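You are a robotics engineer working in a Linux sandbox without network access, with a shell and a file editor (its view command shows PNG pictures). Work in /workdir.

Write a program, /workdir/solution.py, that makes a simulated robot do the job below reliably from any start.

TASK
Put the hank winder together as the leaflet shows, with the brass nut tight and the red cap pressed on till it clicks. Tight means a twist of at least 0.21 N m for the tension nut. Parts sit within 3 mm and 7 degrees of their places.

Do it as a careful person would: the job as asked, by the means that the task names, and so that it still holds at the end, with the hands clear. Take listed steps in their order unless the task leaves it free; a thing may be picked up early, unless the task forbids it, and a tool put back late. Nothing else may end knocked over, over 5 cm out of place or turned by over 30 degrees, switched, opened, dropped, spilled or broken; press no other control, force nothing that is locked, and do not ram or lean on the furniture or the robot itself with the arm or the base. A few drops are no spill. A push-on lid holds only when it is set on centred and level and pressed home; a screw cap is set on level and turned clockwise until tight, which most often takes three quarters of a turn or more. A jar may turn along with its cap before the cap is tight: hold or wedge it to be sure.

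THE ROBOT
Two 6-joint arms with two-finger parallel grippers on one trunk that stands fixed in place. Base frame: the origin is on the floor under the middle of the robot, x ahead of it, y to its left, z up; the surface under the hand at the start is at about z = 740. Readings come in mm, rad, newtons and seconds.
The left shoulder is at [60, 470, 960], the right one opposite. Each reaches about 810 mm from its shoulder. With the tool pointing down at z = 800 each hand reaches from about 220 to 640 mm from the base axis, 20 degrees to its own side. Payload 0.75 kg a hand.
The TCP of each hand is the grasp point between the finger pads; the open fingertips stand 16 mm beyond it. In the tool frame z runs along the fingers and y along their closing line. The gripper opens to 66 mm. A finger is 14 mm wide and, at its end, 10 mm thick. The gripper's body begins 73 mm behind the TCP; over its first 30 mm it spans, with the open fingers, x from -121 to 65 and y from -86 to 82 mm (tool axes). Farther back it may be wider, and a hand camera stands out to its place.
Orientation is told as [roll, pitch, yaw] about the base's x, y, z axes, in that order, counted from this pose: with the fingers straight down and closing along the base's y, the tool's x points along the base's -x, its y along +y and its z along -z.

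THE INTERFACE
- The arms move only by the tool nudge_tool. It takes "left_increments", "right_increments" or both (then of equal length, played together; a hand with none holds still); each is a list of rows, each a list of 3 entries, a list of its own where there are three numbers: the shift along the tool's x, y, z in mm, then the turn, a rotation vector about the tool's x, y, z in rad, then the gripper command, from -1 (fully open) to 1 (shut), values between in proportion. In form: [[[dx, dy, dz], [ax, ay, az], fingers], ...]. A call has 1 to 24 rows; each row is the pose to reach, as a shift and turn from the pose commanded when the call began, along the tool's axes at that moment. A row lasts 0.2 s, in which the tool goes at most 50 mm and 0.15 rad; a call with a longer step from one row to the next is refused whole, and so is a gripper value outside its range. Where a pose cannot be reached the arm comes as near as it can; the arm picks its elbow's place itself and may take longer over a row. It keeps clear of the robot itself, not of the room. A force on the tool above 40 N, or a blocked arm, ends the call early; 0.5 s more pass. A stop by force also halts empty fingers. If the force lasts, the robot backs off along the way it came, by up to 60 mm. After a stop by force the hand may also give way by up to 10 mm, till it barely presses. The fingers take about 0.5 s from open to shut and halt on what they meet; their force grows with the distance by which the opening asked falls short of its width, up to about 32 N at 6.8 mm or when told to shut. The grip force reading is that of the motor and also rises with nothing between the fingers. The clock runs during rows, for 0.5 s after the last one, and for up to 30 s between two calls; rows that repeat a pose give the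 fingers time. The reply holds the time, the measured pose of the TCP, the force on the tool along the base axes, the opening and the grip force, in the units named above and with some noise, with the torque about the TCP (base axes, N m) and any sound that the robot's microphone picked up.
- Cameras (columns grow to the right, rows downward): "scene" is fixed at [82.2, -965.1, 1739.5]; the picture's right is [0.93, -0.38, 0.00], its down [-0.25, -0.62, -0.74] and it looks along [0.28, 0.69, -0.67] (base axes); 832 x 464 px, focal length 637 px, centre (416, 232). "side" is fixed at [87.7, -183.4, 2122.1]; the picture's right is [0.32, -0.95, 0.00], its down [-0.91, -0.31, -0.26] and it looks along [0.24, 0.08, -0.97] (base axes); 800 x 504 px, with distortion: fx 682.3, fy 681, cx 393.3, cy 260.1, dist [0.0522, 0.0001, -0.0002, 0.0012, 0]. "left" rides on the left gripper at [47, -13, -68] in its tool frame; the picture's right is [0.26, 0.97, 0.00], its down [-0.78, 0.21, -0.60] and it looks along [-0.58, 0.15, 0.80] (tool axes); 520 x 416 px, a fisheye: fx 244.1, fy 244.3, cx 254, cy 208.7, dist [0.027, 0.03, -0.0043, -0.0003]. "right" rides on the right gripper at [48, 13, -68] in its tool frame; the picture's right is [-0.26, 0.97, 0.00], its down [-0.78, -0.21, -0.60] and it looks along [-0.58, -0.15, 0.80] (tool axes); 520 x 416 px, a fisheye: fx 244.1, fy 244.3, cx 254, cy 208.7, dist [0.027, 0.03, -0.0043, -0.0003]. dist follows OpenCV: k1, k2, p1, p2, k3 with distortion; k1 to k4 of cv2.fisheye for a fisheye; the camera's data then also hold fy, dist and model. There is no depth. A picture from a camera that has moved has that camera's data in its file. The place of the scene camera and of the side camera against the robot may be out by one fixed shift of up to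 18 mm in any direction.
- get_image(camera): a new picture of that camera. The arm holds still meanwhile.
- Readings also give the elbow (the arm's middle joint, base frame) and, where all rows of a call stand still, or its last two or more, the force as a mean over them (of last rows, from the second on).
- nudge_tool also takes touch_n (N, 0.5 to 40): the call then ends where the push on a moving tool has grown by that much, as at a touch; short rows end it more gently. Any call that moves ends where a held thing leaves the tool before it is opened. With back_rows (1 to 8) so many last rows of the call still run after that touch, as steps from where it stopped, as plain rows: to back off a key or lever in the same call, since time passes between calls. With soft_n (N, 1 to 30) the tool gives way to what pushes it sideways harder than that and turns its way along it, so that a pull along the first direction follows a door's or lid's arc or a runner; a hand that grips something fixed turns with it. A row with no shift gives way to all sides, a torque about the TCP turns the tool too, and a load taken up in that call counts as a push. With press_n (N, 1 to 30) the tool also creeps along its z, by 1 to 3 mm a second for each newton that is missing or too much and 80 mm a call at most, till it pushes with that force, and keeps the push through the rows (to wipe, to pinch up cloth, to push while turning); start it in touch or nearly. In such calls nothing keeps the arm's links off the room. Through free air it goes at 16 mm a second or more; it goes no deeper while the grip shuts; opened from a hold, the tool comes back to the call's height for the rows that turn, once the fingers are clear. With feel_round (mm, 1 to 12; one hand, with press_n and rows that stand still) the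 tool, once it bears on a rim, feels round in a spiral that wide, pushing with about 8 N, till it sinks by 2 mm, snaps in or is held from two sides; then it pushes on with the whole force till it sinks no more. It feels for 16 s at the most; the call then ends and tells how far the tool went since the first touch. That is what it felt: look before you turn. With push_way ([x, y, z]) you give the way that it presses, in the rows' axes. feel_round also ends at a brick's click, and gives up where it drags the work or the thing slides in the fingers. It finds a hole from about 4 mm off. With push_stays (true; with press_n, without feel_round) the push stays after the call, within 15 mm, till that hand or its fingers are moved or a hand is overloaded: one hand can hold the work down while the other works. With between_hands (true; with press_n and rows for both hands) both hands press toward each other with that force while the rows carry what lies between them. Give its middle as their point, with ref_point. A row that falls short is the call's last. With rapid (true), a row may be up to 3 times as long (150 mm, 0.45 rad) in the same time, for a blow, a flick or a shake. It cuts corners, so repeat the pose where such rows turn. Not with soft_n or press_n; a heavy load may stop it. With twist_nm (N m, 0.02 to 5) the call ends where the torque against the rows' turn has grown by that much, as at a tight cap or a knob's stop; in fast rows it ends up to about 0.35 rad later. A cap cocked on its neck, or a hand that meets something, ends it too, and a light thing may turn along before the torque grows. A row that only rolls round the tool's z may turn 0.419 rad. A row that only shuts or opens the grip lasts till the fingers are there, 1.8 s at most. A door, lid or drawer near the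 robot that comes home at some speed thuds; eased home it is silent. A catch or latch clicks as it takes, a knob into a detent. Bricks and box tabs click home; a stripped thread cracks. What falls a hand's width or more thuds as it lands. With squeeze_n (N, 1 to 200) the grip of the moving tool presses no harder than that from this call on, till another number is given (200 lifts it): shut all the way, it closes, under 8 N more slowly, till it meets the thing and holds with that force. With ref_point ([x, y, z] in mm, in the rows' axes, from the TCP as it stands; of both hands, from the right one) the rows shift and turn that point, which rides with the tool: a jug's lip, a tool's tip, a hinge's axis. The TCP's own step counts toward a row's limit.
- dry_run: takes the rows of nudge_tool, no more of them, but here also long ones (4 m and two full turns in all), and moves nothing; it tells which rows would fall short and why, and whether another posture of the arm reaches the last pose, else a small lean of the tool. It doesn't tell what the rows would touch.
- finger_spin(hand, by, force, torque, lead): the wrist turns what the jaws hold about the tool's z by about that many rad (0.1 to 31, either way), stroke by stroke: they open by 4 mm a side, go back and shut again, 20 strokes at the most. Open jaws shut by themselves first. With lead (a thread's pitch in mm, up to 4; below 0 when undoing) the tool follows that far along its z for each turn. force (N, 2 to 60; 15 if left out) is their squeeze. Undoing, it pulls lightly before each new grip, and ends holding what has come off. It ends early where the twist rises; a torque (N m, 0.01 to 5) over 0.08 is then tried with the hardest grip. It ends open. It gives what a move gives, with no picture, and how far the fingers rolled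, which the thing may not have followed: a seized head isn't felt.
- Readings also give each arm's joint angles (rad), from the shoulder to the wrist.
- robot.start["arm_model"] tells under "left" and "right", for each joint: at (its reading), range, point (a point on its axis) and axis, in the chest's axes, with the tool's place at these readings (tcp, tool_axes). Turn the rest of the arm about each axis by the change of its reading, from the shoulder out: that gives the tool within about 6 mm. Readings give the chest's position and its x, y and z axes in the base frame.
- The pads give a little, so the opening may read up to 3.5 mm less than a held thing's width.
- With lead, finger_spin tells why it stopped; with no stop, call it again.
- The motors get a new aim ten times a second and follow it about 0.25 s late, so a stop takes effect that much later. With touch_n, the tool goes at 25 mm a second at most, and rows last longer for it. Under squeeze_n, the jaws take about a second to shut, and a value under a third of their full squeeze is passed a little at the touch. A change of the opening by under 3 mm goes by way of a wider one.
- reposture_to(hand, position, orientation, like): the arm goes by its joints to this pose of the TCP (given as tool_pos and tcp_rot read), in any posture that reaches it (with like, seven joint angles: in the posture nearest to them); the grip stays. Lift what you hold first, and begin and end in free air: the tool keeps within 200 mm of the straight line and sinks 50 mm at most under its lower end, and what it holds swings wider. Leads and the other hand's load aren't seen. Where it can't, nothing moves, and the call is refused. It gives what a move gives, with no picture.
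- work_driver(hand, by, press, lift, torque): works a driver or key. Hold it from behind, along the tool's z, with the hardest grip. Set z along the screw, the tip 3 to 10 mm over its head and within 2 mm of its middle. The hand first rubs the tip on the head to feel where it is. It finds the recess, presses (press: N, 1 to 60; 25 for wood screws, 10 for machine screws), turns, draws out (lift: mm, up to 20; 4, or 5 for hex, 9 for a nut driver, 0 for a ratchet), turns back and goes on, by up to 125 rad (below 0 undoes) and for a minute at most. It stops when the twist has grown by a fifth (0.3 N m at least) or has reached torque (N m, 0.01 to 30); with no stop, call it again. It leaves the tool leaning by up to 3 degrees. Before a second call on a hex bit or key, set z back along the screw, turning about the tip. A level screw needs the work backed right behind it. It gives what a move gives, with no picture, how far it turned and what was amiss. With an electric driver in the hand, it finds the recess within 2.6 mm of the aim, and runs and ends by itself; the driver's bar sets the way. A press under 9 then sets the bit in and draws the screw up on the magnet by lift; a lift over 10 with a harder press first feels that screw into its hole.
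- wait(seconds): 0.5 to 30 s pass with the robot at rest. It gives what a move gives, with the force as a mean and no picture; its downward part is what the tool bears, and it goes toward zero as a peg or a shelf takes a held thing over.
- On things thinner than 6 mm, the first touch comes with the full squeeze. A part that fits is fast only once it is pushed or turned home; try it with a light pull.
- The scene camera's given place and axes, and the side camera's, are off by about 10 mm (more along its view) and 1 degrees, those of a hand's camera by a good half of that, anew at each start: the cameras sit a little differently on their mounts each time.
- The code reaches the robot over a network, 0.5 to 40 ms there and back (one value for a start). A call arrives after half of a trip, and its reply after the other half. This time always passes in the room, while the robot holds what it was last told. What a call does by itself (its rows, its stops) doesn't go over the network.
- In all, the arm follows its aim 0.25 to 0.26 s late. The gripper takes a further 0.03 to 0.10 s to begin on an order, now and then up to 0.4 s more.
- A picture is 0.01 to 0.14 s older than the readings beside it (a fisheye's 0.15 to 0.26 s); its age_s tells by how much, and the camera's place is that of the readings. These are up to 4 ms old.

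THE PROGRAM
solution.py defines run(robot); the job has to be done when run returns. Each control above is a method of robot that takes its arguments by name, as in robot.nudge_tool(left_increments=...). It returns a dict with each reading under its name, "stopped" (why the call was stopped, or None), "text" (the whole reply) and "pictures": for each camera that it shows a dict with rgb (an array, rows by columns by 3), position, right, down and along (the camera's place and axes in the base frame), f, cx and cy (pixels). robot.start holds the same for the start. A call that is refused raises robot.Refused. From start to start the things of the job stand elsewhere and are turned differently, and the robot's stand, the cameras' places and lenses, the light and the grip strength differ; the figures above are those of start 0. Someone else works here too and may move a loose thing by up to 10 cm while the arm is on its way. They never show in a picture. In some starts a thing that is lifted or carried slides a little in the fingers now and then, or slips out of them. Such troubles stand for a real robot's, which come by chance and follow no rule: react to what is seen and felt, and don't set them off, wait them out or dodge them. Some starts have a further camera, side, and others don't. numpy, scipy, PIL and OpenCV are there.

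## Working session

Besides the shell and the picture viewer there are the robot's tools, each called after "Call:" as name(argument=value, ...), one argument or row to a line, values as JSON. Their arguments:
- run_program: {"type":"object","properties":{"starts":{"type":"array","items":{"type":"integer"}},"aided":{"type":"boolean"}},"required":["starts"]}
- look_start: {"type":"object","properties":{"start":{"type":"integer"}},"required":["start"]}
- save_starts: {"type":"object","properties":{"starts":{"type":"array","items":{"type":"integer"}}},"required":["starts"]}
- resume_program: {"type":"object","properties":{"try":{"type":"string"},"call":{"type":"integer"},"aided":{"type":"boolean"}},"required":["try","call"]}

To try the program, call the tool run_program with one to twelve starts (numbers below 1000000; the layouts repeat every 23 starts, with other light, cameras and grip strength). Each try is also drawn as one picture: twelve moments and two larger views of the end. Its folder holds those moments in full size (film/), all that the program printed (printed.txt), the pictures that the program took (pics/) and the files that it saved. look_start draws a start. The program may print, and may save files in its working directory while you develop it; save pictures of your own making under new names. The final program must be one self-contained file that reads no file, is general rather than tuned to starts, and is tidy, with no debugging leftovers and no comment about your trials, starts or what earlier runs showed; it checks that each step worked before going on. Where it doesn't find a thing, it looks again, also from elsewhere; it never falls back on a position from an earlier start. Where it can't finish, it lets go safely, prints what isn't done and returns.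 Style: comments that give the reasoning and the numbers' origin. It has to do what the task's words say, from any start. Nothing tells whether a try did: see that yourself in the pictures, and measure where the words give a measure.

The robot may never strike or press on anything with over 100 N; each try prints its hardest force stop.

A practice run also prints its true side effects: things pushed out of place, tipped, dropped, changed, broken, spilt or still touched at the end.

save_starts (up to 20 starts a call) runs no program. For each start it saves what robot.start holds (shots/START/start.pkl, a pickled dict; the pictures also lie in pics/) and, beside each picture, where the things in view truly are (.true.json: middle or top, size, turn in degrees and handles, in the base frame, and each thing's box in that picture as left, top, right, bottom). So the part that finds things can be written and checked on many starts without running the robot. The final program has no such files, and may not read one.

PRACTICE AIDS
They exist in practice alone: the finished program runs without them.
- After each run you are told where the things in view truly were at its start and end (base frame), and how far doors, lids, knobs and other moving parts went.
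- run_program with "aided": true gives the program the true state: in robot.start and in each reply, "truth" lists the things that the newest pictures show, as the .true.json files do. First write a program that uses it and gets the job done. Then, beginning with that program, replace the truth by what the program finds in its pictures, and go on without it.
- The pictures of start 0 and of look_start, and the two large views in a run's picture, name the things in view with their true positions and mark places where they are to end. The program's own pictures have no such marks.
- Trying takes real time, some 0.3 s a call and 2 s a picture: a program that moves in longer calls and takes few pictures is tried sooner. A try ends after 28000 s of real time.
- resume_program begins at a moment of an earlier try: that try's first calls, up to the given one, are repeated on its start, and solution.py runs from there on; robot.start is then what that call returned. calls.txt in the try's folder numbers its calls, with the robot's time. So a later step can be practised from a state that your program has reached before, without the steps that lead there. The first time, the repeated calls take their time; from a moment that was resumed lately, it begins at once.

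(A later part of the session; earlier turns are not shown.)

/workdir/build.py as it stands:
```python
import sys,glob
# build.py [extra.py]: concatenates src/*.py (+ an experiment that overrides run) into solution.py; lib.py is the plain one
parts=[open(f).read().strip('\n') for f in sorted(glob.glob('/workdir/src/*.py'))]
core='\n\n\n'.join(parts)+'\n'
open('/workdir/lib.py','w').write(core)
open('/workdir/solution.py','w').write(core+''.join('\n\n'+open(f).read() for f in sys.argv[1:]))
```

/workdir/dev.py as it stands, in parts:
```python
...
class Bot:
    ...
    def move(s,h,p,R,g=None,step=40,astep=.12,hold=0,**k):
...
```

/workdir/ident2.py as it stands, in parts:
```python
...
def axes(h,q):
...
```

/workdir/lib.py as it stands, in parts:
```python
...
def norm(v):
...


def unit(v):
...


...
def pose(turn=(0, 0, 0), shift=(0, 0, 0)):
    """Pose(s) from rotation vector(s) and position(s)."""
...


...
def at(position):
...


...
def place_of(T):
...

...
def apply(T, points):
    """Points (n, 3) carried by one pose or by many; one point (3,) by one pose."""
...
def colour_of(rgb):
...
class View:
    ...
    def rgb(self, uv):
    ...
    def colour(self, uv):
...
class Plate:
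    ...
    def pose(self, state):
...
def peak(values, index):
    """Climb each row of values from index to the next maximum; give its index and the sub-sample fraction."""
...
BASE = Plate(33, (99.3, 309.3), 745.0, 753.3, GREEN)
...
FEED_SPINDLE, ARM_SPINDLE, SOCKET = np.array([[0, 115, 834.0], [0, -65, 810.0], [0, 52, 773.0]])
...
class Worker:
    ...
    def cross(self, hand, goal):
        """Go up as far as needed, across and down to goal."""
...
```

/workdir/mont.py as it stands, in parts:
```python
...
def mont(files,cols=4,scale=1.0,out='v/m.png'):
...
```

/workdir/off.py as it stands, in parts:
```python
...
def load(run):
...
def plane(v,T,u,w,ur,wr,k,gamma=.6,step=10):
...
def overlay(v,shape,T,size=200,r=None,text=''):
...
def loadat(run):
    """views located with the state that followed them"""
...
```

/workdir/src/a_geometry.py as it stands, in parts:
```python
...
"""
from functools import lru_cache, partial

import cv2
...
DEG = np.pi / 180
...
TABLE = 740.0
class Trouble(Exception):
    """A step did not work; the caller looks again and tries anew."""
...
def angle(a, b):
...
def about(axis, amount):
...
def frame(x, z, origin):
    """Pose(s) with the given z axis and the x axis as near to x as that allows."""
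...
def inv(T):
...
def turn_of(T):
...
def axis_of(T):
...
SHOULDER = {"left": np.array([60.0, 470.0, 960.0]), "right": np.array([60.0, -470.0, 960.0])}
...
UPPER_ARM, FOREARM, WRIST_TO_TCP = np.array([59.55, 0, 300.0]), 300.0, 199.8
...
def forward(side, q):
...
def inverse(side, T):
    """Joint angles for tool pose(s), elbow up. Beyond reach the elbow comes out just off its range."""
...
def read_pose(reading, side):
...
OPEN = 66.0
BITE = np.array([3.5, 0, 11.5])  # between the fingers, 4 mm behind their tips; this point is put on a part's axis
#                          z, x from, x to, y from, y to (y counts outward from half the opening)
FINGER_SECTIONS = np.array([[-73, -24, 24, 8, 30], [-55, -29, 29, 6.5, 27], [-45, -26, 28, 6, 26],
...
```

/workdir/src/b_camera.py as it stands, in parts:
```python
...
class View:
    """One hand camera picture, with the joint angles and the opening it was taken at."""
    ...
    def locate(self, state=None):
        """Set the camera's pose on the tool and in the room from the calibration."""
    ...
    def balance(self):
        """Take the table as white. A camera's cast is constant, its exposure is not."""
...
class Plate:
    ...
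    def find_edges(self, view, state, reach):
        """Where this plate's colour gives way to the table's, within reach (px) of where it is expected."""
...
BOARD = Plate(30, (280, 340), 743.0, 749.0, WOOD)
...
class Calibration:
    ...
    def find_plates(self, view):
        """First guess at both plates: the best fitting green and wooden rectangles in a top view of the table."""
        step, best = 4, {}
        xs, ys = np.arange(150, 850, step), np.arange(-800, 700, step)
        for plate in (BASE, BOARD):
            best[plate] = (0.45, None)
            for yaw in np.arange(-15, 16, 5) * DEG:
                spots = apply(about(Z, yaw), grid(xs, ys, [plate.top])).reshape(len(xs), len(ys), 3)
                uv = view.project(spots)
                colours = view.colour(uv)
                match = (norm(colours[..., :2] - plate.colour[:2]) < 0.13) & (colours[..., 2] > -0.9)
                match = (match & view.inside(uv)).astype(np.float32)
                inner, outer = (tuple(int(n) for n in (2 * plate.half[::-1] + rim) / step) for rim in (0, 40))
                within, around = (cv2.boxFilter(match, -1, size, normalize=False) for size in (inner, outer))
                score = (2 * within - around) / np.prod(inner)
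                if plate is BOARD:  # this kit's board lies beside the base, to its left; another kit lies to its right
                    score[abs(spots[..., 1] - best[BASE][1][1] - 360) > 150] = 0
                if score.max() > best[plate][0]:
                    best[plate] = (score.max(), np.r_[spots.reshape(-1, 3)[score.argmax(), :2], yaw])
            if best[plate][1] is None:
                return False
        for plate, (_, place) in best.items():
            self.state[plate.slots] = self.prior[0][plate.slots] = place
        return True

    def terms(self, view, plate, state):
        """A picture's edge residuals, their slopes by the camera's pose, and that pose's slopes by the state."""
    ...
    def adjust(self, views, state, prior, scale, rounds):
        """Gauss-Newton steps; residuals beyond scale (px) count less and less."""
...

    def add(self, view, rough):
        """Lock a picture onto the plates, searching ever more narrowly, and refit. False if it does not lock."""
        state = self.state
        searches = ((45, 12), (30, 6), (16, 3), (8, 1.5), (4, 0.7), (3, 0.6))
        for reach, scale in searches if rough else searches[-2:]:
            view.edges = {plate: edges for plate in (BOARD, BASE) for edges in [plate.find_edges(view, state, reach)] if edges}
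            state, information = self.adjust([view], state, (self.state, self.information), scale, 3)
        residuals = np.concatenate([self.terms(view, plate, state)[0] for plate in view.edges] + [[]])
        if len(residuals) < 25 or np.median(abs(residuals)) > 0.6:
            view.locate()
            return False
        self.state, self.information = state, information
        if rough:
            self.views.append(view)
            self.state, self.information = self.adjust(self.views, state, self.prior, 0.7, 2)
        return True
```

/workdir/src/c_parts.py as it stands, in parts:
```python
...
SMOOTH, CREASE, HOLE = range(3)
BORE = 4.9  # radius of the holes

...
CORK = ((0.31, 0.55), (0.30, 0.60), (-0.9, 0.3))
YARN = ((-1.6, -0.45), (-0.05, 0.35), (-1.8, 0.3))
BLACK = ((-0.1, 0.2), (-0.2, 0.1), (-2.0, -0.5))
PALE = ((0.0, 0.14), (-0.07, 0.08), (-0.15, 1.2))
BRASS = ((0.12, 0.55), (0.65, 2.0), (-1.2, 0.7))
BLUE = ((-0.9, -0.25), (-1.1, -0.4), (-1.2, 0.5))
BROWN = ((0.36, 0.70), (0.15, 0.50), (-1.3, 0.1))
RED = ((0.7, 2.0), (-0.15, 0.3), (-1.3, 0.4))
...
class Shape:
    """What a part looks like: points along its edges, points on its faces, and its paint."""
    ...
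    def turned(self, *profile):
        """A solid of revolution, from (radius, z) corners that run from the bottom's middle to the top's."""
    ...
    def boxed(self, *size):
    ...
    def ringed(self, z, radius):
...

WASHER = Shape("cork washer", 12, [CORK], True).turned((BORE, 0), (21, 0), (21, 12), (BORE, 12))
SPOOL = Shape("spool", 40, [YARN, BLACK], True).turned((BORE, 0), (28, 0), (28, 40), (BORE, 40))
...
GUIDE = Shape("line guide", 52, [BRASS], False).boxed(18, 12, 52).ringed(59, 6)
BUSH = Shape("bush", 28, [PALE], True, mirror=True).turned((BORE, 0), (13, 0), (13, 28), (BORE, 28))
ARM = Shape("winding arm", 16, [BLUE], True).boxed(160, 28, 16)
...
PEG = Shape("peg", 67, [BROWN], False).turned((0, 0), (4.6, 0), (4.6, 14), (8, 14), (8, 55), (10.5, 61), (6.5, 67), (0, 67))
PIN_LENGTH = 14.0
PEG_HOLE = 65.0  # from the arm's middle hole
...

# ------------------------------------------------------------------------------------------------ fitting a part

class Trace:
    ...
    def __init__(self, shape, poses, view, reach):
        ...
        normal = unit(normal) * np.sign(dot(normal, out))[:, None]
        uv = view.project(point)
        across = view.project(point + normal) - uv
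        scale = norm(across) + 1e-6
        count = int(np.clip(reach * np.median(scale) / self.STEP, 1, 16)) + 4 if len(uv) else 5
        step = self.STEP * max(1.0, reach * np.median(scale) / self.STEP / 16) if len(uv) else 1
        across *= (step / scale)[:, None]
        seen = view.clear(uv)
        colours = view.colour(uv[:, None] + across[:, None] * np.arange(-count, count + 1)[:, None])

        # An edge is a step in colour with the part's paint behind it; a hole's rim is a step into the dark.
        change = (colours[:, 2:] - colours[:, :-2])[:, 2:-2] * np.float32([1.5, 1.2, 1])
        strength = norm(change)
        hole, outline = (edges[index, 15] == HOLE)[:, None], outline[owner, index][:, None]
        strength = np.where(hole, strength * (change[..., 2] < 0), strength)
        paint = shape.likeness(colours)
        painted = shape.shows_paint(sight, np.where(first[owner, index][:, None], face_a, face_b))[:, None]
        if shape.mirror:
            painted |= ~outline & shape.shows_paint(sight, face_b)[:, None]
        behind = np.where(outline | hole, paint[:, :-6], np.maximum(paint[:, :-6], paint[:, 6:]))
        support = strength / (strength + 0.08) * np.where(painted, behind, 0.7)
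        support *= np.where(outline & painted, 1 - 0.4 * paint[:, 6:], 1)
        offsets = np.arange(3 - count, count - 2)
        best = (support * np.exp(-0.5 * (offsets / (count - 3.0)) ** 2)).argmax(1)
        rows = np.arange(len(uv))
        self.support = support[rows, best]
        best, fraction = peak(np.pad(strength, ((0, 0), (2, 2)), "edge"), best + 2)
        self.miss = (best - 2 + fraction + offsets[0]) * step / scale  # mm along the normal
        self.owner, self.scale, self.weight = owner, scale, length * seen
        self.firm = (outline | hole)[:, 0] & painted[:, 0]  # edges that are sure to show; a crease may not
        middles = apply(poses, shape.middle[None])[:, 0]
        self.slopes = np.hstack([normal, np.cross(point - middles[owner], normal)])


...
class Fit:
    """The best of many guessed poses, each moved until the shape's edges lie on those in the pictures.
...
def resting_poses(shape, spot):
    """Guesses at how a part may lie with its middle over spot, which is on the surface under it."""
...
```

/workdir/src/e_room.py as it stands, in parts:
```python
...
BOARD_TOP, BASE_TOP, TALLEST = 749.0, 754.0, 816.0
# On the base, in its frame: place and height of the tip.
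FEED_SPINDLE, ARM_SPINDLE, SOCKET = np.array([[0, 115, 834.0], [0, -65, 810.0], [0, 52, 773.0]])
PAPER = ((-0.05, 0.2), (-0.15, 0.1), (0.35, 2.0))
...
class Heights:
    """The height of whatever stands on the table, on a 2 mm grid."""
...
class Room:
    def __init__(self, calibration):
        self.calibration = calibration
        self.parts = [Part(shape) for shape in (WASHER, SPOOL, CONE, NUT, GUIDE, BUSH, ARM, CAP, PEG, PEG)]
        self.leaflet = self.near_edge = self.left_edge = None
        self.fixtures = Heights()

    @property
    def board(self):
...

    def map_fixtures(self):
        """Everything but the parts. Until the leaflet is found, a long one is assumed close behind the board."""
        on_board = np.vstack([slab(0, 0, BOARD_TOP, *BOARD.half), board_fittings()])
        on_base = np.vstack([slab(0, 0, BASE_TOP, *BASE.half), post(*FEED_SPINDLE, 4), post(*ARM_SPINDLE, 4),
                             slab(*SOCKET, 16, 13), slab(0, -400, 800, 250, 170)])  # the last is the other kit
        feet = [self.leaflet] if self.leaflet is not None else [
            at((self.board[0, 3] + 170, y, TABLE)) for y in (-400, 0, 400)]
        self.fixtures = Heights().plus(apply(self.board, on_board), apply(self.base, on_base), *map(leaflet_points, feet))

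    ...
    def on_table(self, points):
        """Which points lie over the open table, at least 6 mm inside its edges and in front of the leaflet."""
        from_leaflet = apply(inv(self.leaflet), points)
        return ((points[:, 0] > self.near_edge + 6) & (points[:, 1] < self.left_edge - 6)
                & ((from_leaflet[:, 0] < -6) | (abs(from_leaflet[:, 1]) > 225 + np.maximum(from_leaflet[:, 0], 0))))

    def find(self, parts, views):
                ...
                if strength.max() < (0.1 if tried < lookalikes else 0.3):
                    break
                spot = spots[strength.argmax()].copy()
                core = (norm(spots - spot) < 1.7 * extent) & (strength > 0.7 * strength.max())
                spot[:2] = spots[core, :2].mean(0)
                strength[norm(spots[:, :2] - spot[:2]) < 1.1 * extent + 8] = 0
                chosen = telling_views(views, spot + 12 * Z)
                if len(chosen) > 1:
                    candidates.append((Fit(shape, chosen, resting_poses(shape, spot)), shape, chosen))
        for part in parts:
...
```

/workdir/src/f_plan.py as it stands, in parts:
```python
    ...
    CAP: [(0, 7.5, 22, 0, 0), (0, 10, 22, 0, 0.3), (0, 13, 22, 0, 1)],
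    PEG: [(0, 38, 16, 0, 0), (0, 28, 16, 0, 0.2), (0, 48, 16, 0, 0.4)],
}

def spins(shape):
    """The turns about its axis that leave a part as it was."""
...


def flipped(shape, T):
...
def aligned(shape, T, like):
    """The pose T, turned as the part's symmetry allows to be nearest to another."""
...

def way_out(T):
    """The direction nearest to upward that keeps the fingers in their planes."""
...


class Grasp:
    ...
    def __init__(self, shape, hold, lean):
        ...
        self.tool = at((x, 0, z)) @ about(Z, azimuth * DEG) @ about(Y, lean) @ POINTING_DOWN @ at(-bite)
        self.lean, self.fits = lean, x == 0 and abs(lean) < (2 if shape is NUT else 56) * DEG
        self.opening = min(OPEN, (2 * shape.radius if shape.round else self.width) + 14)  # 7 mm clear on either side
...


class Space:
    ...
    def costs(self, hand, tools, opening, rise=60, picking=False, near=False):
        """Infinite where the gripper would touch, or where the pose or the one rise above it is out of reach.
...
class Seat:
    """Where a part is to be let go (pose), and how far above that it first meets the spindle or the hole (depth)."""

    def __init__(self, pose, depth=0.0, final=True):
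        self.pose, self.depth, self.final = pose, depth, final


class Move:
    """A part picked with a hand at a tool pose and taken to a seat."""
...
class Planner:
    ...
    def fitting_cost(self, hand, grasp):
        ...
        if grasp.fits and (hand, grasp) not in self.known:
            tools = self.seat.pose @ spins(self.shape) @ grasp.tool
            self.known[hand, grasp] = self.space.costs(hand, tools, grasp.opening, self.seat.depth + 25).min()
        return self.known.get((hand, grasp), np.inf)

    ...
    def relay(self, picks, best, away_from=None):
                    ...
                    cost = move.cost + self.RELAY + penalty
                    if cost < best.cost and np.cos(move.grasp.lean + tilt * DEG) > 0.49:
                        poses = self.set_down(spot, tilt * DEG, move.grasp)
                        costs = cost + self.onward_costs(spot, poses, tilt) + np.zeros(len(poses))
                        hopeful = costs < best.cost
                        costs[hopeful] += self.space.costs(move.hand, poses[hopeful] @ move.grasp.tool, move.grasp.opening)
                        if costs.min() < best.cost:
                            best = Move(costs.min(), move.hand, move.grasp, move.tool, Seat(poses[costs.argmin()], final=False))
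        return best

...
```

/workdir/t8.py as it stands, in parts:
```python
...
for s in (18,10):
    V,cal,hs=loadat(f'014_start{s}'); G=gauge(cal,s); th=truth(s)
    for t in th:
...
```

View /workdir/v/m.png

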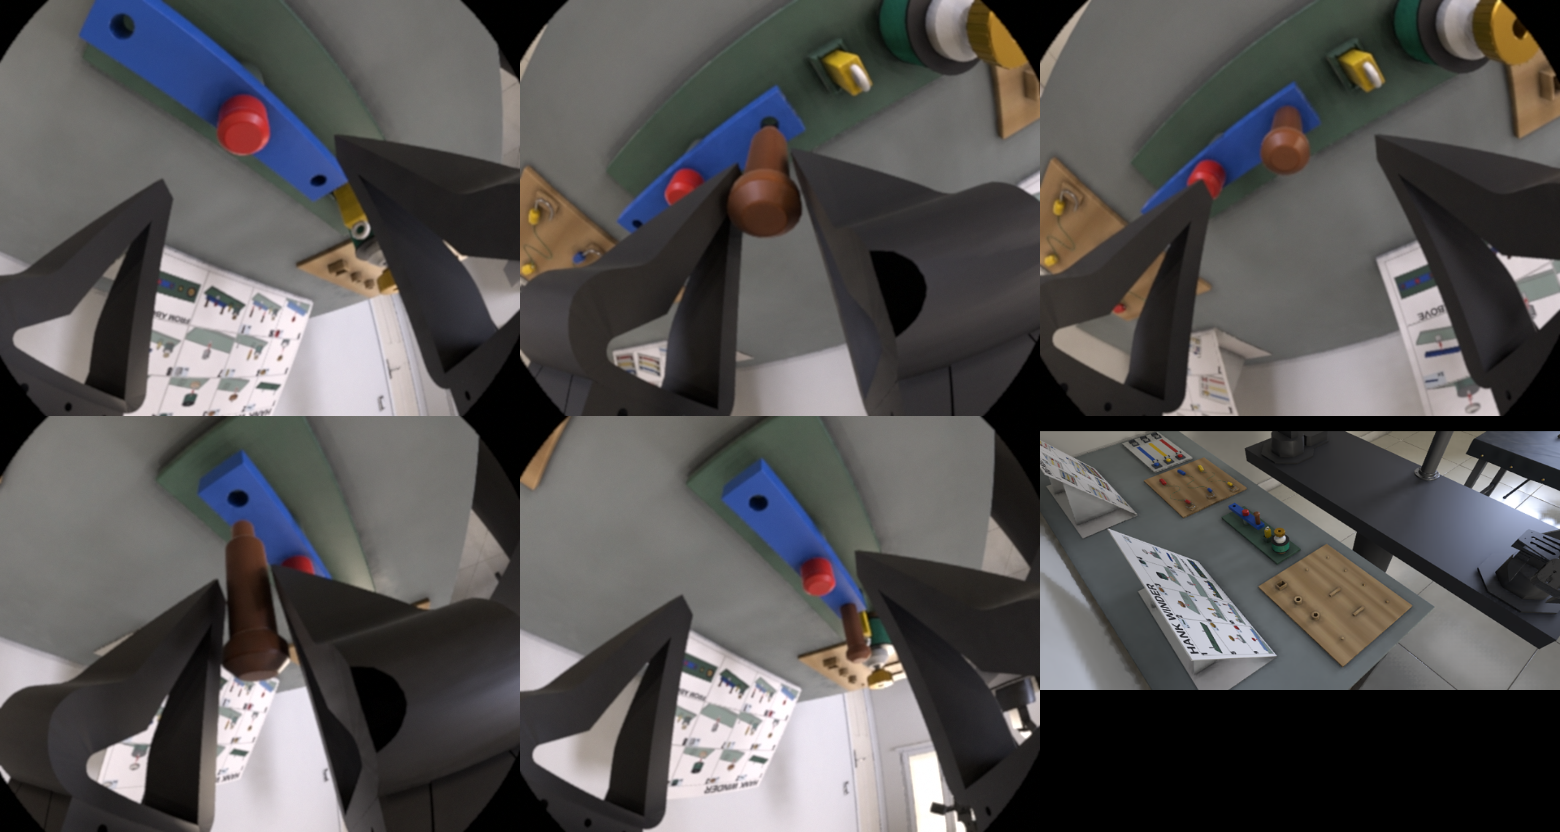

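```bash
cd /workdir; python - <<'E'
import re
p='src/c_parts.py'; s=open(p).read()
a=s.index('WASHER = Shape('); b=s.index('PIN_LENGTH =')
s=s[:a]+'''WASHER = Shape("cork washer", 12, [CORK], True).turned((BORE, 0), (20.8, 0), (20.8, 12), (BORE, 12))
SPOOL = Shape("spool", 40, [YARN, BLACK], True).turned((BORE, 0), (27.5, 0), (27.5, 40), (BORE, 40))
CONE = Shape("cone", 16, [PALE], False).turned((BORE, 0), (18, 0), (18, 9), (10, 16), (BORE, 16))
NUT = Shape("nut", 19, [BRASS], False).turned((BORE, 0), (7.6, 0), (7.6, 6), (15.8, 6), (15.8, 18.7), (BORE, 18.7))
GUIDE = Shape("line guide", 52, [BRASS], False).boxed(18, 12, 52).ringed(59, 6)
BUSH = Shape("bush", 28, [PALE], True, mirror=True).turned((BORE, 0), (12.9, 0), (12.9, 28), (BORE, 28))
ARM = Shape("winding arm", 16, [BLUE], True).boxed(160, 28, 16)
CAP = Shape("red cap", 19, [RED], False).turned((BORE, 0), (10.8, 0), (10.8, 15.3), (7.7, 18.8), (0, 18.8))
PEG = Shape("peg", 67, [BROWN], False).turned((0, 0), (4.6, 0), (4.6, 14.3), (7.8, 14.3), (7.8, 55), (10.3, 57.6),
                                              (10.3, 63.5), (6, 67), (0, 67))
'''+s[b:]
s=s.replace('BORE = 4.9  # radius of the holes','BORE = 4.3  # radius of the holes')
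open(p,'w').write(s)
E
python build.py; cat > t.py <<'E'
from off import *
V,cal,hs=loadat('010_start17')
ims=[]
for n,sh,xy,z in ((22,WASHER,FEED_SPINDLE,754),(28,SPOOL,FEED_SPINDLE,766),(32,CONE,FEED_SPINDLE,806),(49,BUSH,ARM_SPINDLE,754),(55,ARM,ARM_SPINDLE,782),(61,CAP,ARM_SPINDLE,798)):
    v=V[n]; B=BASE.pose(v.after); T=B@pose((sh is ARM)*np.pi/2*Z,(xy[0],xy[1],z))
    f=Fit(sh,[v],T[None],(3,2,1.2),(3,3,3,.1,.1,.1)); print(sh.name,'q %.2f'%f.quality,place_of(f.pose-T),'dist %.0f'%norm(v.eye-place_of(T)),'state',v.after[15:30]*np.r_[[57.3]*6,[1]*6,[57.3]*3],v.after[33:]*[1,1,57.3])
    ims.append(overlay(v,sh,T,400,r=min(sh.radius*1.5+8,50)))
mont(ims,3)
E
python t.py
```

```text
cork washer q 0.61 [-0.73  0.2   2.9 ] dist 184 state [-2.13 -0.08 -0.12  6.41  1.35 -2.05  4.6  -2.36  0.51 -4.43  0.87  4.6   0.07 -0.71 -0.09] [ 410.67 -212.45    0.06]
spool q 0.59 [ 0.94 -2.06  1.23] dist 180 state [-2.12 -0.08 -0.12  6.41  1.35 -2.05  4.57 -2.35  0.53 -4.42  0.87  4.61  0.07 -0.72 -0.09] [ 410.59 -212.39    0.06]
cone q 0.62 [-0.55  0.12  2.88] dist 132 state [-2.13 -0.08 -0.12  6.41  1.34 -2.05  4.58 -2.32  0.55 -4.42  0.87  4.59  0.07 -0.72 -0.09] [ 410.61 -212.35    0.04]
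bush q 0.55 [0.28 0.74 4.51] dist 173 state [-2.11 -0.1  -0.15  6.42  1.35 -2.01  4.57 -2.57  0.08 -4.61  0.88  4.55  0.06 -0.69 -0.09] [ 410.5  -212.24    0.06]
winding arm q 0.65 [ 0.55 -0.73  2.05] dist 141 state [-2.1  -0.1  -0.17  6.42  1.36 -1.99  4.53 -2.66 -0.16 -4.63  0.92  4.48  0.08 -0.68 -0.09] [ 410.44 -212.17    0.07]
red cap q 0.60 [-1.28  0.35  2.55] dist 118 state [-2.1  -0.11 -0.16  6.41  1.36 -1.98  4.53 -2.63 -0.17 -4.62  0.94  4.48  0.08 -0.68 -0.09] [ 410.46 -212.17    0.07]
```

View /workdir/v/m.png

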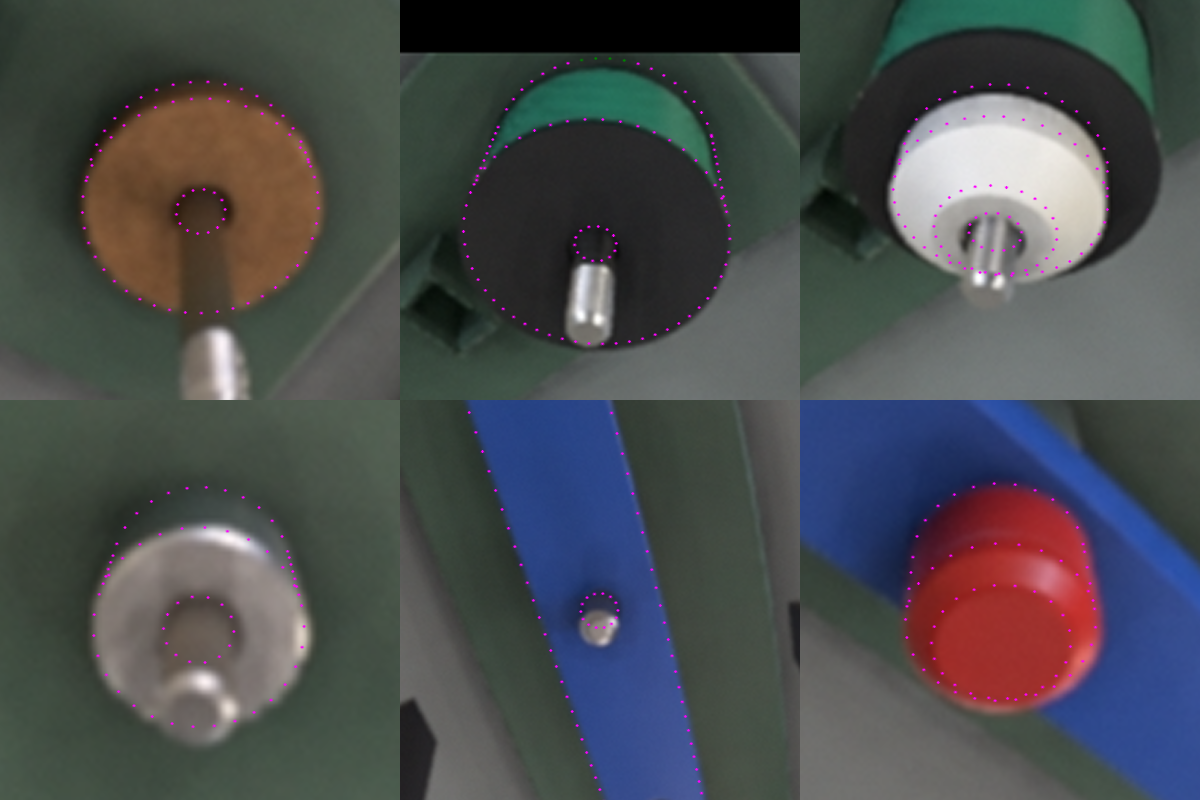

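```bash
cd /workdir; python - <<'E'
p='src/c_parts.py'; s=open(p).read()
s=s.replace('''        colours = view.colour(uv[:, None] + across[:, None] * np.arange(-count, count + 1)[:, None])
''','''        rgb = view.rgb(uv[:, None] + across[:, None] * np.arange(-count, count + 1)[:, None])
        colours = colour_of(rgb)
''')
s=s.replace('''        best, fraction = peak(np.pad(strength, ((0, 0), (2, 2)), "edge"), best + 2)
        self.miss = (best - 2 + fraction + offsets[0]) * step / scale  # mm along the normal
''','''        # Its place is taken from the plain values: in logarithms a blurred edge seems to lie toward its dark side.
        best, fraction = peak(norm(rgb[:, 2:] - rgb[:, :-2]), best + 2)
        self.miss = (best - 2 + fraction + offsets[0]) * step / scale  # mm along the normal
''')
s=s.replace('(20.8, 0), (20.8, 12)','(21, 0), (21, 12)').replace('(12.9, 0), (12.9, 28)','(13, 0), (13, 28)')
open(p,'w').write(s)
E
python build.py; sed -i "s/,'state',v.after.*$/)/" t.py; python t.py; sed -i 's/^  for sh in \[Shape.*$/  for sh in [CONE,PEG,/; s/^    Shape("peg".*),NUT,/    NUT,/' t9.py; sed -i "s/key\[1:\]/[float(k) for k in key[1:]]/" t9.py; python t9.py | grep -v "w 0\.[0-9] "
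```

```text
cork washer q 0.51 [ 1.01  1.52 -2.03] dist 184
spool q 0.62 [ 1.48 -2.28  1.38] dist 180
cone q 0.61 [ 0.31 -0.9   1.39] dist 132
bush q 0.50 [0.87 0.85 1.88] dist 173
winding arm q 0.68 [ 0.26 -0.22  0.44] dist 141
red cap q 0.62 [-0.79  0.04  2.46] dist 118
cone
  18 q 0.39 s 68 bottom 748.2
    smooth [18.0, -1.0] n 12 w 1.8 dr,dz [ 0.24 -0.  ]
    crease [10.0, 16.0] n 78 w 13.7 dr,dz [0.03 0.07]
    crease [18.0, 0.0] n 52 w 8.5 dr,dz [0.25 0.55]
    crease [18.0, 9.0] n 69 w 20.1 dr,dz [ 0.3  -0.04]
    hole [4.3, 16.0] n 42 w 8.5 dr,dz [ 0.01 -0.56]
peg
  18 q 0.52 s 96 bottom 749.2
  18 q 0.58 s 105 bottom 739.6
  10 q 0.54 s 95 bottom 749.9
  10 q 0.50 s 81 bottom 750.6
    smooth [5.0, -1.0] n 48 w 12.4 dr,dz [0.26 0.  ]
    smooth [8.0, -1.0] n 232 w 96.5 dr,dz [ 0.06 -0.01]
    smooth [10.0, -1.0] n 24 w 10.9 dr,dz [0.09 0.  ]
    crease [4.6, 0.0] n 84 w 10.9 dr,dz [-0.17  0.25]
    crease [6.0, 67.0] n 178 w 59.8 dr,dz [-0.21  0.02]
    crease [7.8, 14.3] n 122 w 36.9 dr,dz [0.01 0.3 ]
    crease [10.3, 57.6] n 142 w 27.5 dr,dz [-0.34 -0.45]
    crease [10.3, 63.5] n 193 w 56.5 dr,dz [ 0.07 -0.16]
nut
  18 q 0.51 s 92 bottom 748.7
  10 q 0.43 s 49 bottom 750.1
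    smooth [16.0, -1.0] n 36 w 14.3 dr,dz [ 0.4 -0. ]
    crease [7.6, 0.0] n 36 w 2.7 dr,dz [-0.61  0.46]
    crease [15.8, 6.0] n 96 w 44.5 dr,dz [-0.17 -0.19]
    crease [15.8, 18.7] n 210 w 55.0 dr,dz [-0.  -0.2]
    hole [4.3, 18.7] n 84 w 21.4 dr,dz [-0.07  0.31]
red cap
  18 q 0.68 s 94 bottom 748.6
  10 q 0.49 s 58 bottom 741.8
    smooth [9.0, -1.0] n 11 w 4.3 dr,dz [0.07 0.  ]
    smooth [11.0, -1.0] n 48 w 19.1 dr,dz [ 0.05 -0.  ]
    crease [7.7, 18.8] n 132 w 48.2 dr,dz [ 0.14 -0.13]
    crease [10.8, 0.0] n 73 w 32.9 dr,dz [-0.18 -0.17]
    crease [10.8, 15.3] n 106 w 35.3 dr,dz [-0.08  0.23]
bush
  18 q 0.63 s 61 bottom 748.4
  10 q 0.51 s 60 bottom 749.3
    smooth [13.0, -1.0] n 84 w 6.6 dr,dz [-0.09  0.  ]
    crease [13.0, 0.0] n 81 w 5.4 dr,dz [-0.25  0.05]
    crease [13.0, 28.0] n 180 w 46.9 dr,dz [0.08 0.2 ]
    hole [4.3, 28.0] n 84 w 29.9 dr,dz [ 0.08 -0.09]
spool
  18 q 0.54 s 170 bottom 749.4
    smooth [27.0, -1.0] n 37 w 8.2 dr,dz [-0.11  0.  ]
    smooth [28.0, -1.0] n 18 w 2.1 dr,dz [-1.13 -0.  ]
    crease [27.5, 0.0] n 71 w 18.6 dr,dz [0.27 0.37]
    crease [27.5, 40.0] n 162 w 53.6 dr,dz [0.22 0.46]
    hole [4.3, 40.0] n 42 w 17.4 dr,dz [0.35 0.04]
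cork washer
  18 q 0.40 s 69 bottom 748.3
  10 q 0.42 s 73 bottom 750.2
    smooth [21.0, -1.0] n 33 w 7.8 dr,dz [ 0.04 -0.  ]
    crease [21.0, 0.0] n 116 w 17.3 dr,dz [-0.36  0.21]
    crease [21.0, 12.0] n 258 w 57.1 dr,dz [-0.02 -0.04]
    hole [4.3, 12.0] n 84 w 33.1 dr,dz [ 0.29 -0.15]
```

```bash
cd /workdir; sed -i 's/(27.5, 0), (27.5, 40)/(27.7, 0), (27.7, 40)/' src/c_parts.py; python build.py; cat > t.py <<'E'
from off import *
ims=[]
for s in (18,10):
  V,cal,hs=loadat(f'014_start{s}')
  for v in V:
    P={'feed':FEED_SPINDLE,'arm':ARM_SPINDLE,'socket':SOCKET}.get(v.tag)
    if P is None: continue
    B=BASE.pose(v.after); c=apply(B,P); d=v.eye-c; u=unit(np.cross(Z,d))
    if v.tag=='socket': im=plane(v,B@at(P),X,Y,(-20,20),(-20,20),7,step=4)
    else: im=plane(v,at(c),u,Z,(-14,14),(-20,8),10,step=2)
    cv2.putText(im,'%s el %.0f az %.0f'%(v.tag,np.degrees(np.arcsin(unit(d)[2])),np.degrees(np.arctan2(d[1],d[0]))),(25,30),0,.5,(255,255,255))
    ims.append(im)
mont(ims,6)
E
python t.py
```

```text
(no output)
```

View /workdir/v/m.png

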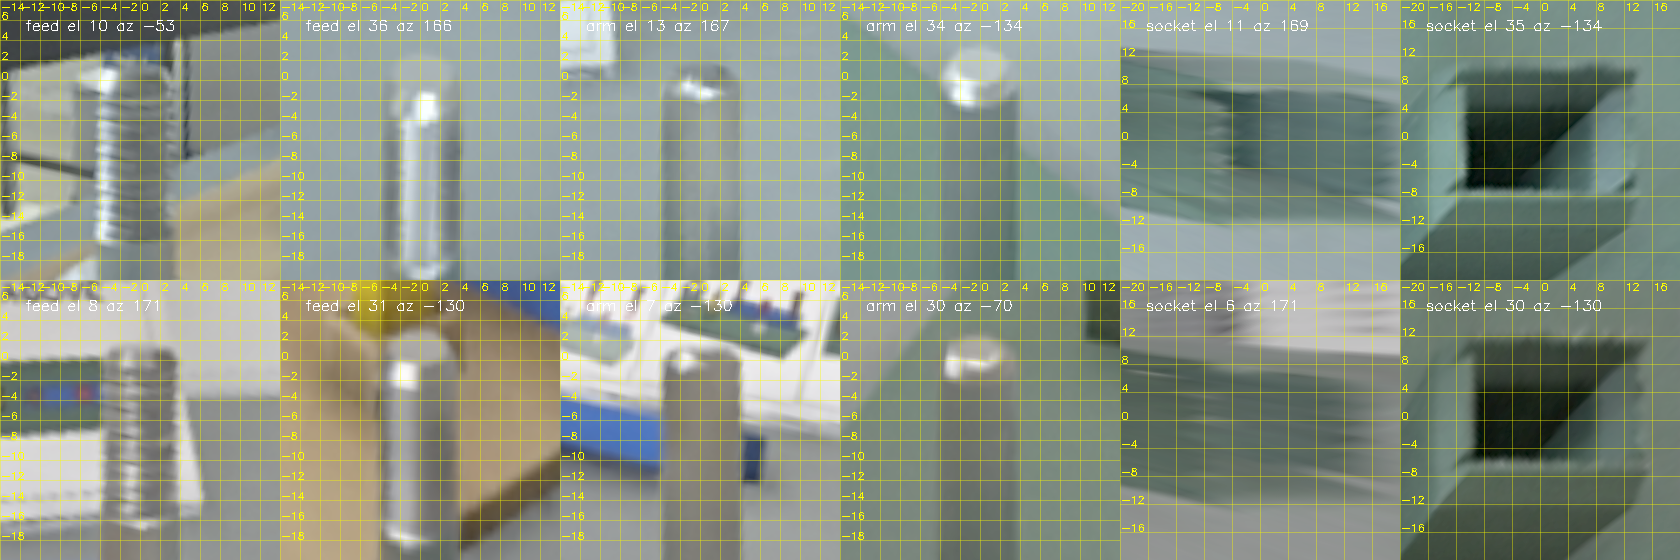

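```bash
cd /workdir; cp -r src /tmp/src_ctx3; python - <<'E'
p='src/b_camera.py'; s=open(p).read()
a=s.index('    def add(self, view, rough):')
s=s[:a]+'''    def add(self, view, reach, plates=(BOARD, BASE)):
        """Lock a picture onto the plates, searching ever more narrowly from reach (px), and refit.

        view.edges is left with the plates that it has locked on.
        """
        state = self.state
        for width, scale in ((45, 12), (30, 6), (16, 3), (8, 1.5), (4, 0.7), (3, 0.6)):
            if width <= reach:
                found = {plate: plate.find_edges(view, state, width) for plate in plates}
                view.edges = {plate: edges for plate, edges in found.items() if edges}
                state, information = self.adjust([view], state, (self.state, self.information), scale, 3)
        locked = [plate for plate in view.edges if np.sum(abs(self.terms(view, plate, state)[0]) < 0.6)
                  > max(12, 0.5 * len(view.edges[plate][0]))]
        if len(locked) == len(plates):
            self.state, self.information = state, information
        else:
            view.locate()
            self.add(view, reach, locked)

    def refine(self, view):
        """Fit anew to all pictures so far, which undoes early guesses. Only while the plates are still untouched."""
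        if view.edges:
            self.views.append(view)
            self.state, self.information = self.adjust(self.views, self.state, self.prior, 0.7, 2)

    def loosen(self, plate, shift):
        """The plates lie loose on the table: allow that one has slid by about shift since it was last seen."""
        spread = np.zeros(len(self.state))
        spread[plate.slots] = shift, shift, shift / 200
        self.information = inv(inv(self.information) + np.diag(spread ** 2))
'''
s=s.replace('''            self.state[plate.slots] = self.prior[0][plate.slots] = place
''','''            self.state[plate.slots] = self.prior[0][plate.slots] = place
            self.loosen(plate, 15)
''')
open(p,'w').write(s)
E
cat > src/d_hand.py <<'E'
# ------------------------------------------------------------------------------------------------ the hands

def friction_band(q):
    """Middle and half width of the range of (command - angle) in which each joint sticks.

    Measured by driving the joints to and fro. The shoulder's grows with the arm's weight, so with its reach.
    """
    lever = 306 * np.sin(q[1] + 0.196) + FOREARM * np.sin(q[1] + q[2])
    middle = np.array([0, 0.5 - 0.0022 * lever, -0.35, 0, -0.15, 0])
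    half = np.array([0.14, 0.62 + 0.001 * lever, 0.45, 0.05, 0.18, 0.13])
    return middle * DEG, half * DEG


class Load:
    """A part in the fingers, and its pose in tool axes. It stands in for the grasp as that has turned out."""

    def __init__(self, part, grasp, tool):
        self.part, self.opening, self.width = part, grasp.opening, grasp.width
        self.origin, self.pose = tool @ inv(grasp.tool), inv(grasp.tool)

    @property
    def tool(self):
        return inv(self.pose)


class Hand:
    """One arm. Its joints are springs with dry friction; the readings tell exactly where they have got to."""

    def __init__(self, robot, side, calibration, sounds):
        self.robot, self.side, self.calibration, self.sounds = robot, side, calibration, sounds
        self.slots = slice(0, 15) if side == "left" else slice(15, 30)
        self.casts = []
        self.note(robot.start)
        self.lead = friction_band(self.q)[0]  # how far each joint's command is believed to be ahead of its angle
        self.ways = np.zeros(6)  # which way each joint went when that was last known
        self.friction = np.ones(6)  # this arm's bands against the usual ones; learnt as it goes
        self.opening = OPEN
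        self.load = None

    def note(self, reading):
        self.reading = reading
        self.q = inverse(self.side, read_pose(reading, self.side))
        self.width = reading[self.side + "_width"]
        self.listen(reading)

    def listen(self, reply):
        self.sounds += " ".join(re.findall(r"heard:(.*)", reply.get("text", ""))).replace(",", " ").split()

    def tool_at(self, q):
        error = self.calibration.state[self.slots]
        return at(error[6:9]) @ forward(self.side, q + error[:6])

    def joints_for(self, T):
        error = self.calibration.state[self.slots]
        return inverse(self.side, at(-error[6:9]) @ T) - error[:6]

    @property
    def tool(self):
        return self.tool_at(self.q)

    @property
    def holding(self):
        return self.load is not None and self.width > self.load.width - 6

    def band(self, q):
        middle, half = friction_band(q)
        return middle, half * self.friction

    def send(self, steps, **options):
        """One call, from poses relative to the last command. False if it was stopped."""
        rows = [[place_of(step).tolist(), turn_of(step).tolist(), 1 - 2 * self.opening / OPEN] for step in steps]
        try:
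            self.note(self.robot.nudge_tool(**{self.side + "_increments": rows}, **options))
        except self.robot.Refused as refusal:
            raise Trouble(f"a move was refused ({refusal})") from None
        if self.reading["stopped"]:  # the command is then the measured pose
            self.lead, self.ways = np.zeros((2, 6))
        return not self.reading["stopped"]

    def play(self, path, pressing=False, **options):
        """Take the joints through the rows of path. Each command leads by the friction in the way its joint goes.

        pressing: the tool may be held up. It then pushes with 1 to 2 N for each mm that it falls short, and the
        next call takes that push off again.
        """
        for first in range(0, len(path), 24):
            before, start = self.q, inv(forward(self.side, self.q + self.lead))
            middle, half = self.band(before)
            angles, command, ways, steps = before, before + np.clip(self.lead, middle - half, middle + half), 0, []
            for q in path[first:first + 24]:
                middle, half = self.band(q)
                moves = abs(q - angles) > 0.025 * DEG
                ways = np.where(moves, np.sign(q - angles), ways)
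                command = np.where(moves, q + middle + ways * half, command)
                angles = np.where(moves, q, angles)
                steps.append(start @ forward(self.side, command))
            arrived = self.send(steps, **options)
            if arrived:
                self.lead = command - self.q
            if arrived and not pressing:
                if norm(self.q - before) < 0.15:  # a joint that has turned back shows how wide its band is
                    excess = ways * (self.lead - middle) / half - 1
                    learnt = self.friction * (1 + (ways * self.ways < 0) * np.clip(0.25 * excess, -0.15, 0.15))
                    self.friction = np.clip(learnt, 0.5, 1.8)
                    middle, half = self.band(self.q)
                # A joint that has moved trails at the band's edge; one that has not is somewhere within the band.
                moved = (ways != 0) & (abs(self.q - before) > 0.06 * DEG)
                self.lead = np.where(moved, middle + ways * half, np.clip(self.lead, middle - half, middle + half))
                self.ways = np.where(moved, ways, self.ways)
            if self.load and not self.holding:
                raise Trouble("it is not between the fingers")
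            if not arrived:
                return False
        return True

    def line(self, goal, pace, start=None):
        """Joint rows that take the wrist straight to a tool pose, gently at both ends; pace is in mm a row."""
        q = np.array([self.q if start is None else self.joints_for(start), self.joints_for(goal)])
        ends = self.tool_at(q)
        wrists = place_of(ends) - WRIST_TO_TCP * axis_of(ends)
        length = max(norm(wrists[1] - wrists[0]) + WRIST_TO_TCP * angle(*axis_of(ends)), 280 * abs(q[1] - q[0])[3:].sum())
        count = int(length / pace) + 3
        speeds = np.minimum(np.minimum(np.arange(count) + 1, count - np.arange(count)), 3)
        shares = (np.cumsum(speeds) / speeds.sum())[:, None]
        poses = self.tool_at(q[0] + shares * (q[1] - q[0]))
        poses[:, :3, 3] = wrists[0] + shares * (wrists[1] - wrists[0]) + WRIST_TO_TCP * axis_of(poses)
        return self.joints_for(poses)

    def go(self, goal, pace=8.0, **options):
        path = self.line(goal, pace)
        return self.play([*path, path[-1]], **options)

    def miss(self, goal, point):
        """How far a point that rides with the tool is from where it would be with the tool at goal."""
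        return apply(self.tool, point) - apply(goal, point)

    def steer(self, goal, point, sink, **options):
        """A small move that puts point where goal has it; sideways only, unless it is to sink.

        Turning back, the shoulder and the elbow miss by some mm. So the elbow rests and the shoulder only ever sinks,
        while the waist and the wrist, which have little friction, make up the rest with a lean of under a degree.
        """
        def error(q):
            T = self.tool_at(q)
            return np.r_[(apply(goal, point) - apply(T, point)) * (1, 1, sink), 25 * turn_of(goal @ inv(T))]

        q, joints = self.q, np.eye(6)[[0, 1, 3, 4, 5] if sink else [0, 3, 4, 5]]
        for _ in range(2):
            slopes = np.array([error(q) - error(q + 1e-3 * joint) for joint in joints]) / 1e-3
            q = q + np.linalg.solve(slopes @ slopes.T + 50 * np.eye(len(joints)), slopes @ error(q)) @ joints
        return self.play([q] * 2, **options)

    def settle(self, goal, point, tolerance):
        """In free air, from above: correct until point is within tolerance of its goal sideways, and not above it."""
        for _ in range(6):
            miss = self.miss(goal, point)
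            if norm(miss[:2]) > 4 or miss[2] > 12:
                self.go(at(max(miss[2] - 12, min(miss[2], 4)) * Z) @ goal)
            elif miss[2] > 1.2 or norm(miss[:2]) > tolerance:
                self.steer(goal, point, miss[2] > 1.2)
            else:
                break

    def lower(self, goal, point, step, lag):
        """Go down to goal step by step, or until the tool trails by lag. Gives the height that is left."""
        left = self.miss(goal, point)[2]
        for height in np.linspace(left, 0, max(int(np.ceil(left / step)), 0) + 1)[1:]:
            aim = at(height * Z) @ goal
            arrived = self.go(aim, 5, pressing=True) if step > 5 else self.steer(aim, point, True, pressing=True)
            left = self.miss(goal, point)[2]
            if left > height + lag or not arrived:
                break
        return left

    def roll(self, turn, step, **options):
        """Turn the last joint alone, by step a row; all else keeps its command."""
        command = self.q + self.lead + turn * np.eye(6)[5]
        arrived = self.send(about(Z, np.linspace(0, turn, int(abs(turn) / step) + 2)[1:]), **options)
        if arrived:
            self.lead = command - self.q
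        return arrived

    def grip(self, opening, **options):
        self.opening = opening
        self.play([self.q] * 3, **options)

    def look(self):
        reply = self.robot.get_image(camera=self.side)
        self.listen(reply)
        view = View(self, reply["pictures"][self.side])
        view.balance()
        return view
E
python - <<'E'
p='/workdir/src/a_geometry.py'; s=open(p).read()
s=s.replace('from functools import lru_cache, partial\n','import re\nfrom functools import lru_cache, partial\n')
s=s.replace('''#                          z, x from''','''TIPS = np.array([3.5, 0, 15.5])
#                          z, x from''')
open(p,'w').write(s)

p='/workdir/src/e_room.py'; s=open(p).read()
s=s.replace('[[0, 115, 834.0], [0, -65, 810.0], [0, 52, 773.0]]','[[0, 115, 834.6], [0, -65, 810.6], [0, 52, 774.0]]')
s=s.replace('''        self.leaflet = self.near_edge = self.left_edge = None
        self.fixtures = Heights()
''','''        self.leaflet = self.near_edge = self.left_edge = None
        self.fixtures, self.mapped_base = Heights(), np.eye(4)
''')
s=s.replace('''    def map_fixtures(self):
        """Everything but the parts. Until the leaflet is found, a long one is assumed close behind the board."""
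''','''    def map_fixtures(self):
        """Everything but the parts. Until the leaflet is found, a long one is assumed close behind the board."""
        for part in self.parts:
            if part.fitted:  # it has gone along with the base
                part.pose = self.base @ inv(self.mapped_base) @ part.pose
        self.mapped_base = self.base
''')
s=s.replace('''        from_leaflet = apply(inv(self.leaflet), points)
        return ((points[:, 0] > self.near_edge + 6) & (points[:, 1] < self.left_edge - 6)
                & ((from_leaflet[:, 0] < -6) | (abs(from_leaflet[:, 1]) > 225 + np.maximum(from_leaflet[:, 0], 0))))
''','''        inside = (points[:, 0] > self.near_edge + 6) & (points[:, 1] < self.left_edge - 6)
        if self.leaflet is None:
            return inside
        behind, beside, _ = apply(inv(self.leaflet), points).T
        return inside & ((behind < -6) | (abs(beside) > 225 + np.maximum(behind, 0)))

    def fit(self, shape, views, guesses):
        """Fit a loose part. If it seems to stand flat on table, board or base, it is tried exactly so as well:
        pictures from above tell its height and tilt less well than that does."""
        fit = Fit(shape, views, guesses)
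        T = aligned(shape, fit.pose, fit.pose) if axis_of(fit.pose)[2] > 0 else flipped(shape, fit.pose)
        x, y, bottom = place_of(T)
        level = max([TABLE] + [top for plate, top in ((BOARD, BOARD_TOP), (BASE, BASE_TOP)) if np.all(
            abs(apply(inv(plate.pose(self.calibration.state)), place_of(T))[:2]) < plate.half)])
        if angle(axis_of(T), Z) < 15 * DEG and abs(bottom - level) < 10:
            T = frame(T[:3, 0], Z, (x, y, level))
            T = T if axis_of(fit.pose)[2] > 0 else flipped(shape, T)
            flat = Fit(shape, views, T[None], (5, 3, 2, 1.2), (20, 20, 0.2, 0.003, 0.003, 0.6))
            if flat.score > 0.85 * fit.score:
                return flat
        return fit
''').replace('T = aligned(shape, fit.pose, fit.pose) if axis_of','T = fit.pose if axis_of')
s=s.replace("candidates.append((Fit(shape, chosen, resting_poses(shape, spot)), shape, chosen))","candidates.append((self.fit(shape, chosen, resting_poses(shape, spot)), shape, chosen))")
open(p,'w').write(s)

p='/workdir/src/f_plan.py'; s=open(p).read()
a=s.index('def spins(shape):'); b=s.index('def way_out(T):')
sym=s[a:b]; s=s[:a]+s[b:]
s=s.replace("PEG: [(0, 38, 16, 0, 0), (0, 28, 16, 0, 0.2), (0, 48, 16, 0, 0.4)],","PEG: [(0, 23, 16, 0, 0), (0, 30, 16, 0, 0.6), (0, 40, 16, 0, 1), (0, 50, 16, 0, 1.3)],")
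s=s.replace('''        self.lean, self.fits = lean, x == 0 and''','''        self.fits = x == 0 and''')
s=s.replace('''    """Where a part is to be let go (pose), and how far above that it first meets the spindle or the hole (depth)."""

    def __init__(self, pose, depth=0.0, final=True):
        self.pose, self.depth, self.final = pose, depth, final
''','''    """Where a part is to be let go, as poses that will all do, and how far above that it meets its spindle or hole."""

    def __init__(self, poses, depth=0.0):
        self.poses, self.pose, self.depth, self.final = poses, poses[0], depth, depth > 0
''')
s=s.replace('''            tools = self.seat.pose @ spins(self.shape) @ grasp.tool
            self.known[hand, grasp] = self.space.costs(hand, tools, grasp.opening, self.seat.depth + 25).min()
''','''            costs = self.space.costs(hand, self.seat.poses @ grasp.tool, grasp.opening, self.seat.depth + 25)
            reach = norm((place_of(self.seat.pose) - SHOULDER[hand.side])[:2])
            self.known[hand, grasp] = costs.min() + max(reach - 620, 0) / 40  # a stretched arm is the less exact
''')
s=s.replace('''                    if cost < best.cost and np.cos(move.grasp.lean + tilt * DEG) > 0.49:
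''','''                    tool = move.grasp.tool
                    if cost < best.cost and axis_of(about(tool[:3, 1], tilt * DEG) @ tool)[2] < -0.49:
''')
s=s.replace('''                            best = Move(costs.min(), move.hand, move.grasp, move.tool, Seat(poses[costs.argmin()], final=False))
''','''                            seat = Seat(poses[costs < costs.min() + 1])
                            best = Move(costs.min(), move.hand, move.grasp, move.tool, seat)
''')
s=s.replace('''                        costs[hopeful] += self.space.costs(move.hand, poses[hopeful] @ move.grasp.tool, move.grasp.opening)
''','''                        costs[hopeful] += self.space.costs(move.hand, poses[hopeful] @ tool, move.grasp.opening)
                        costs[~hopeful] = np.inf
''')
open(p,'w').write(s)
p='/workdir/src/c_parts.py'; s=open(p).read()
m='# ------------------------------------------------------------------------------------------------ fitting a part'
s=s.replace(m,sym+m)
open(p,'w').write(s)
E
```

```text
(no output)
```

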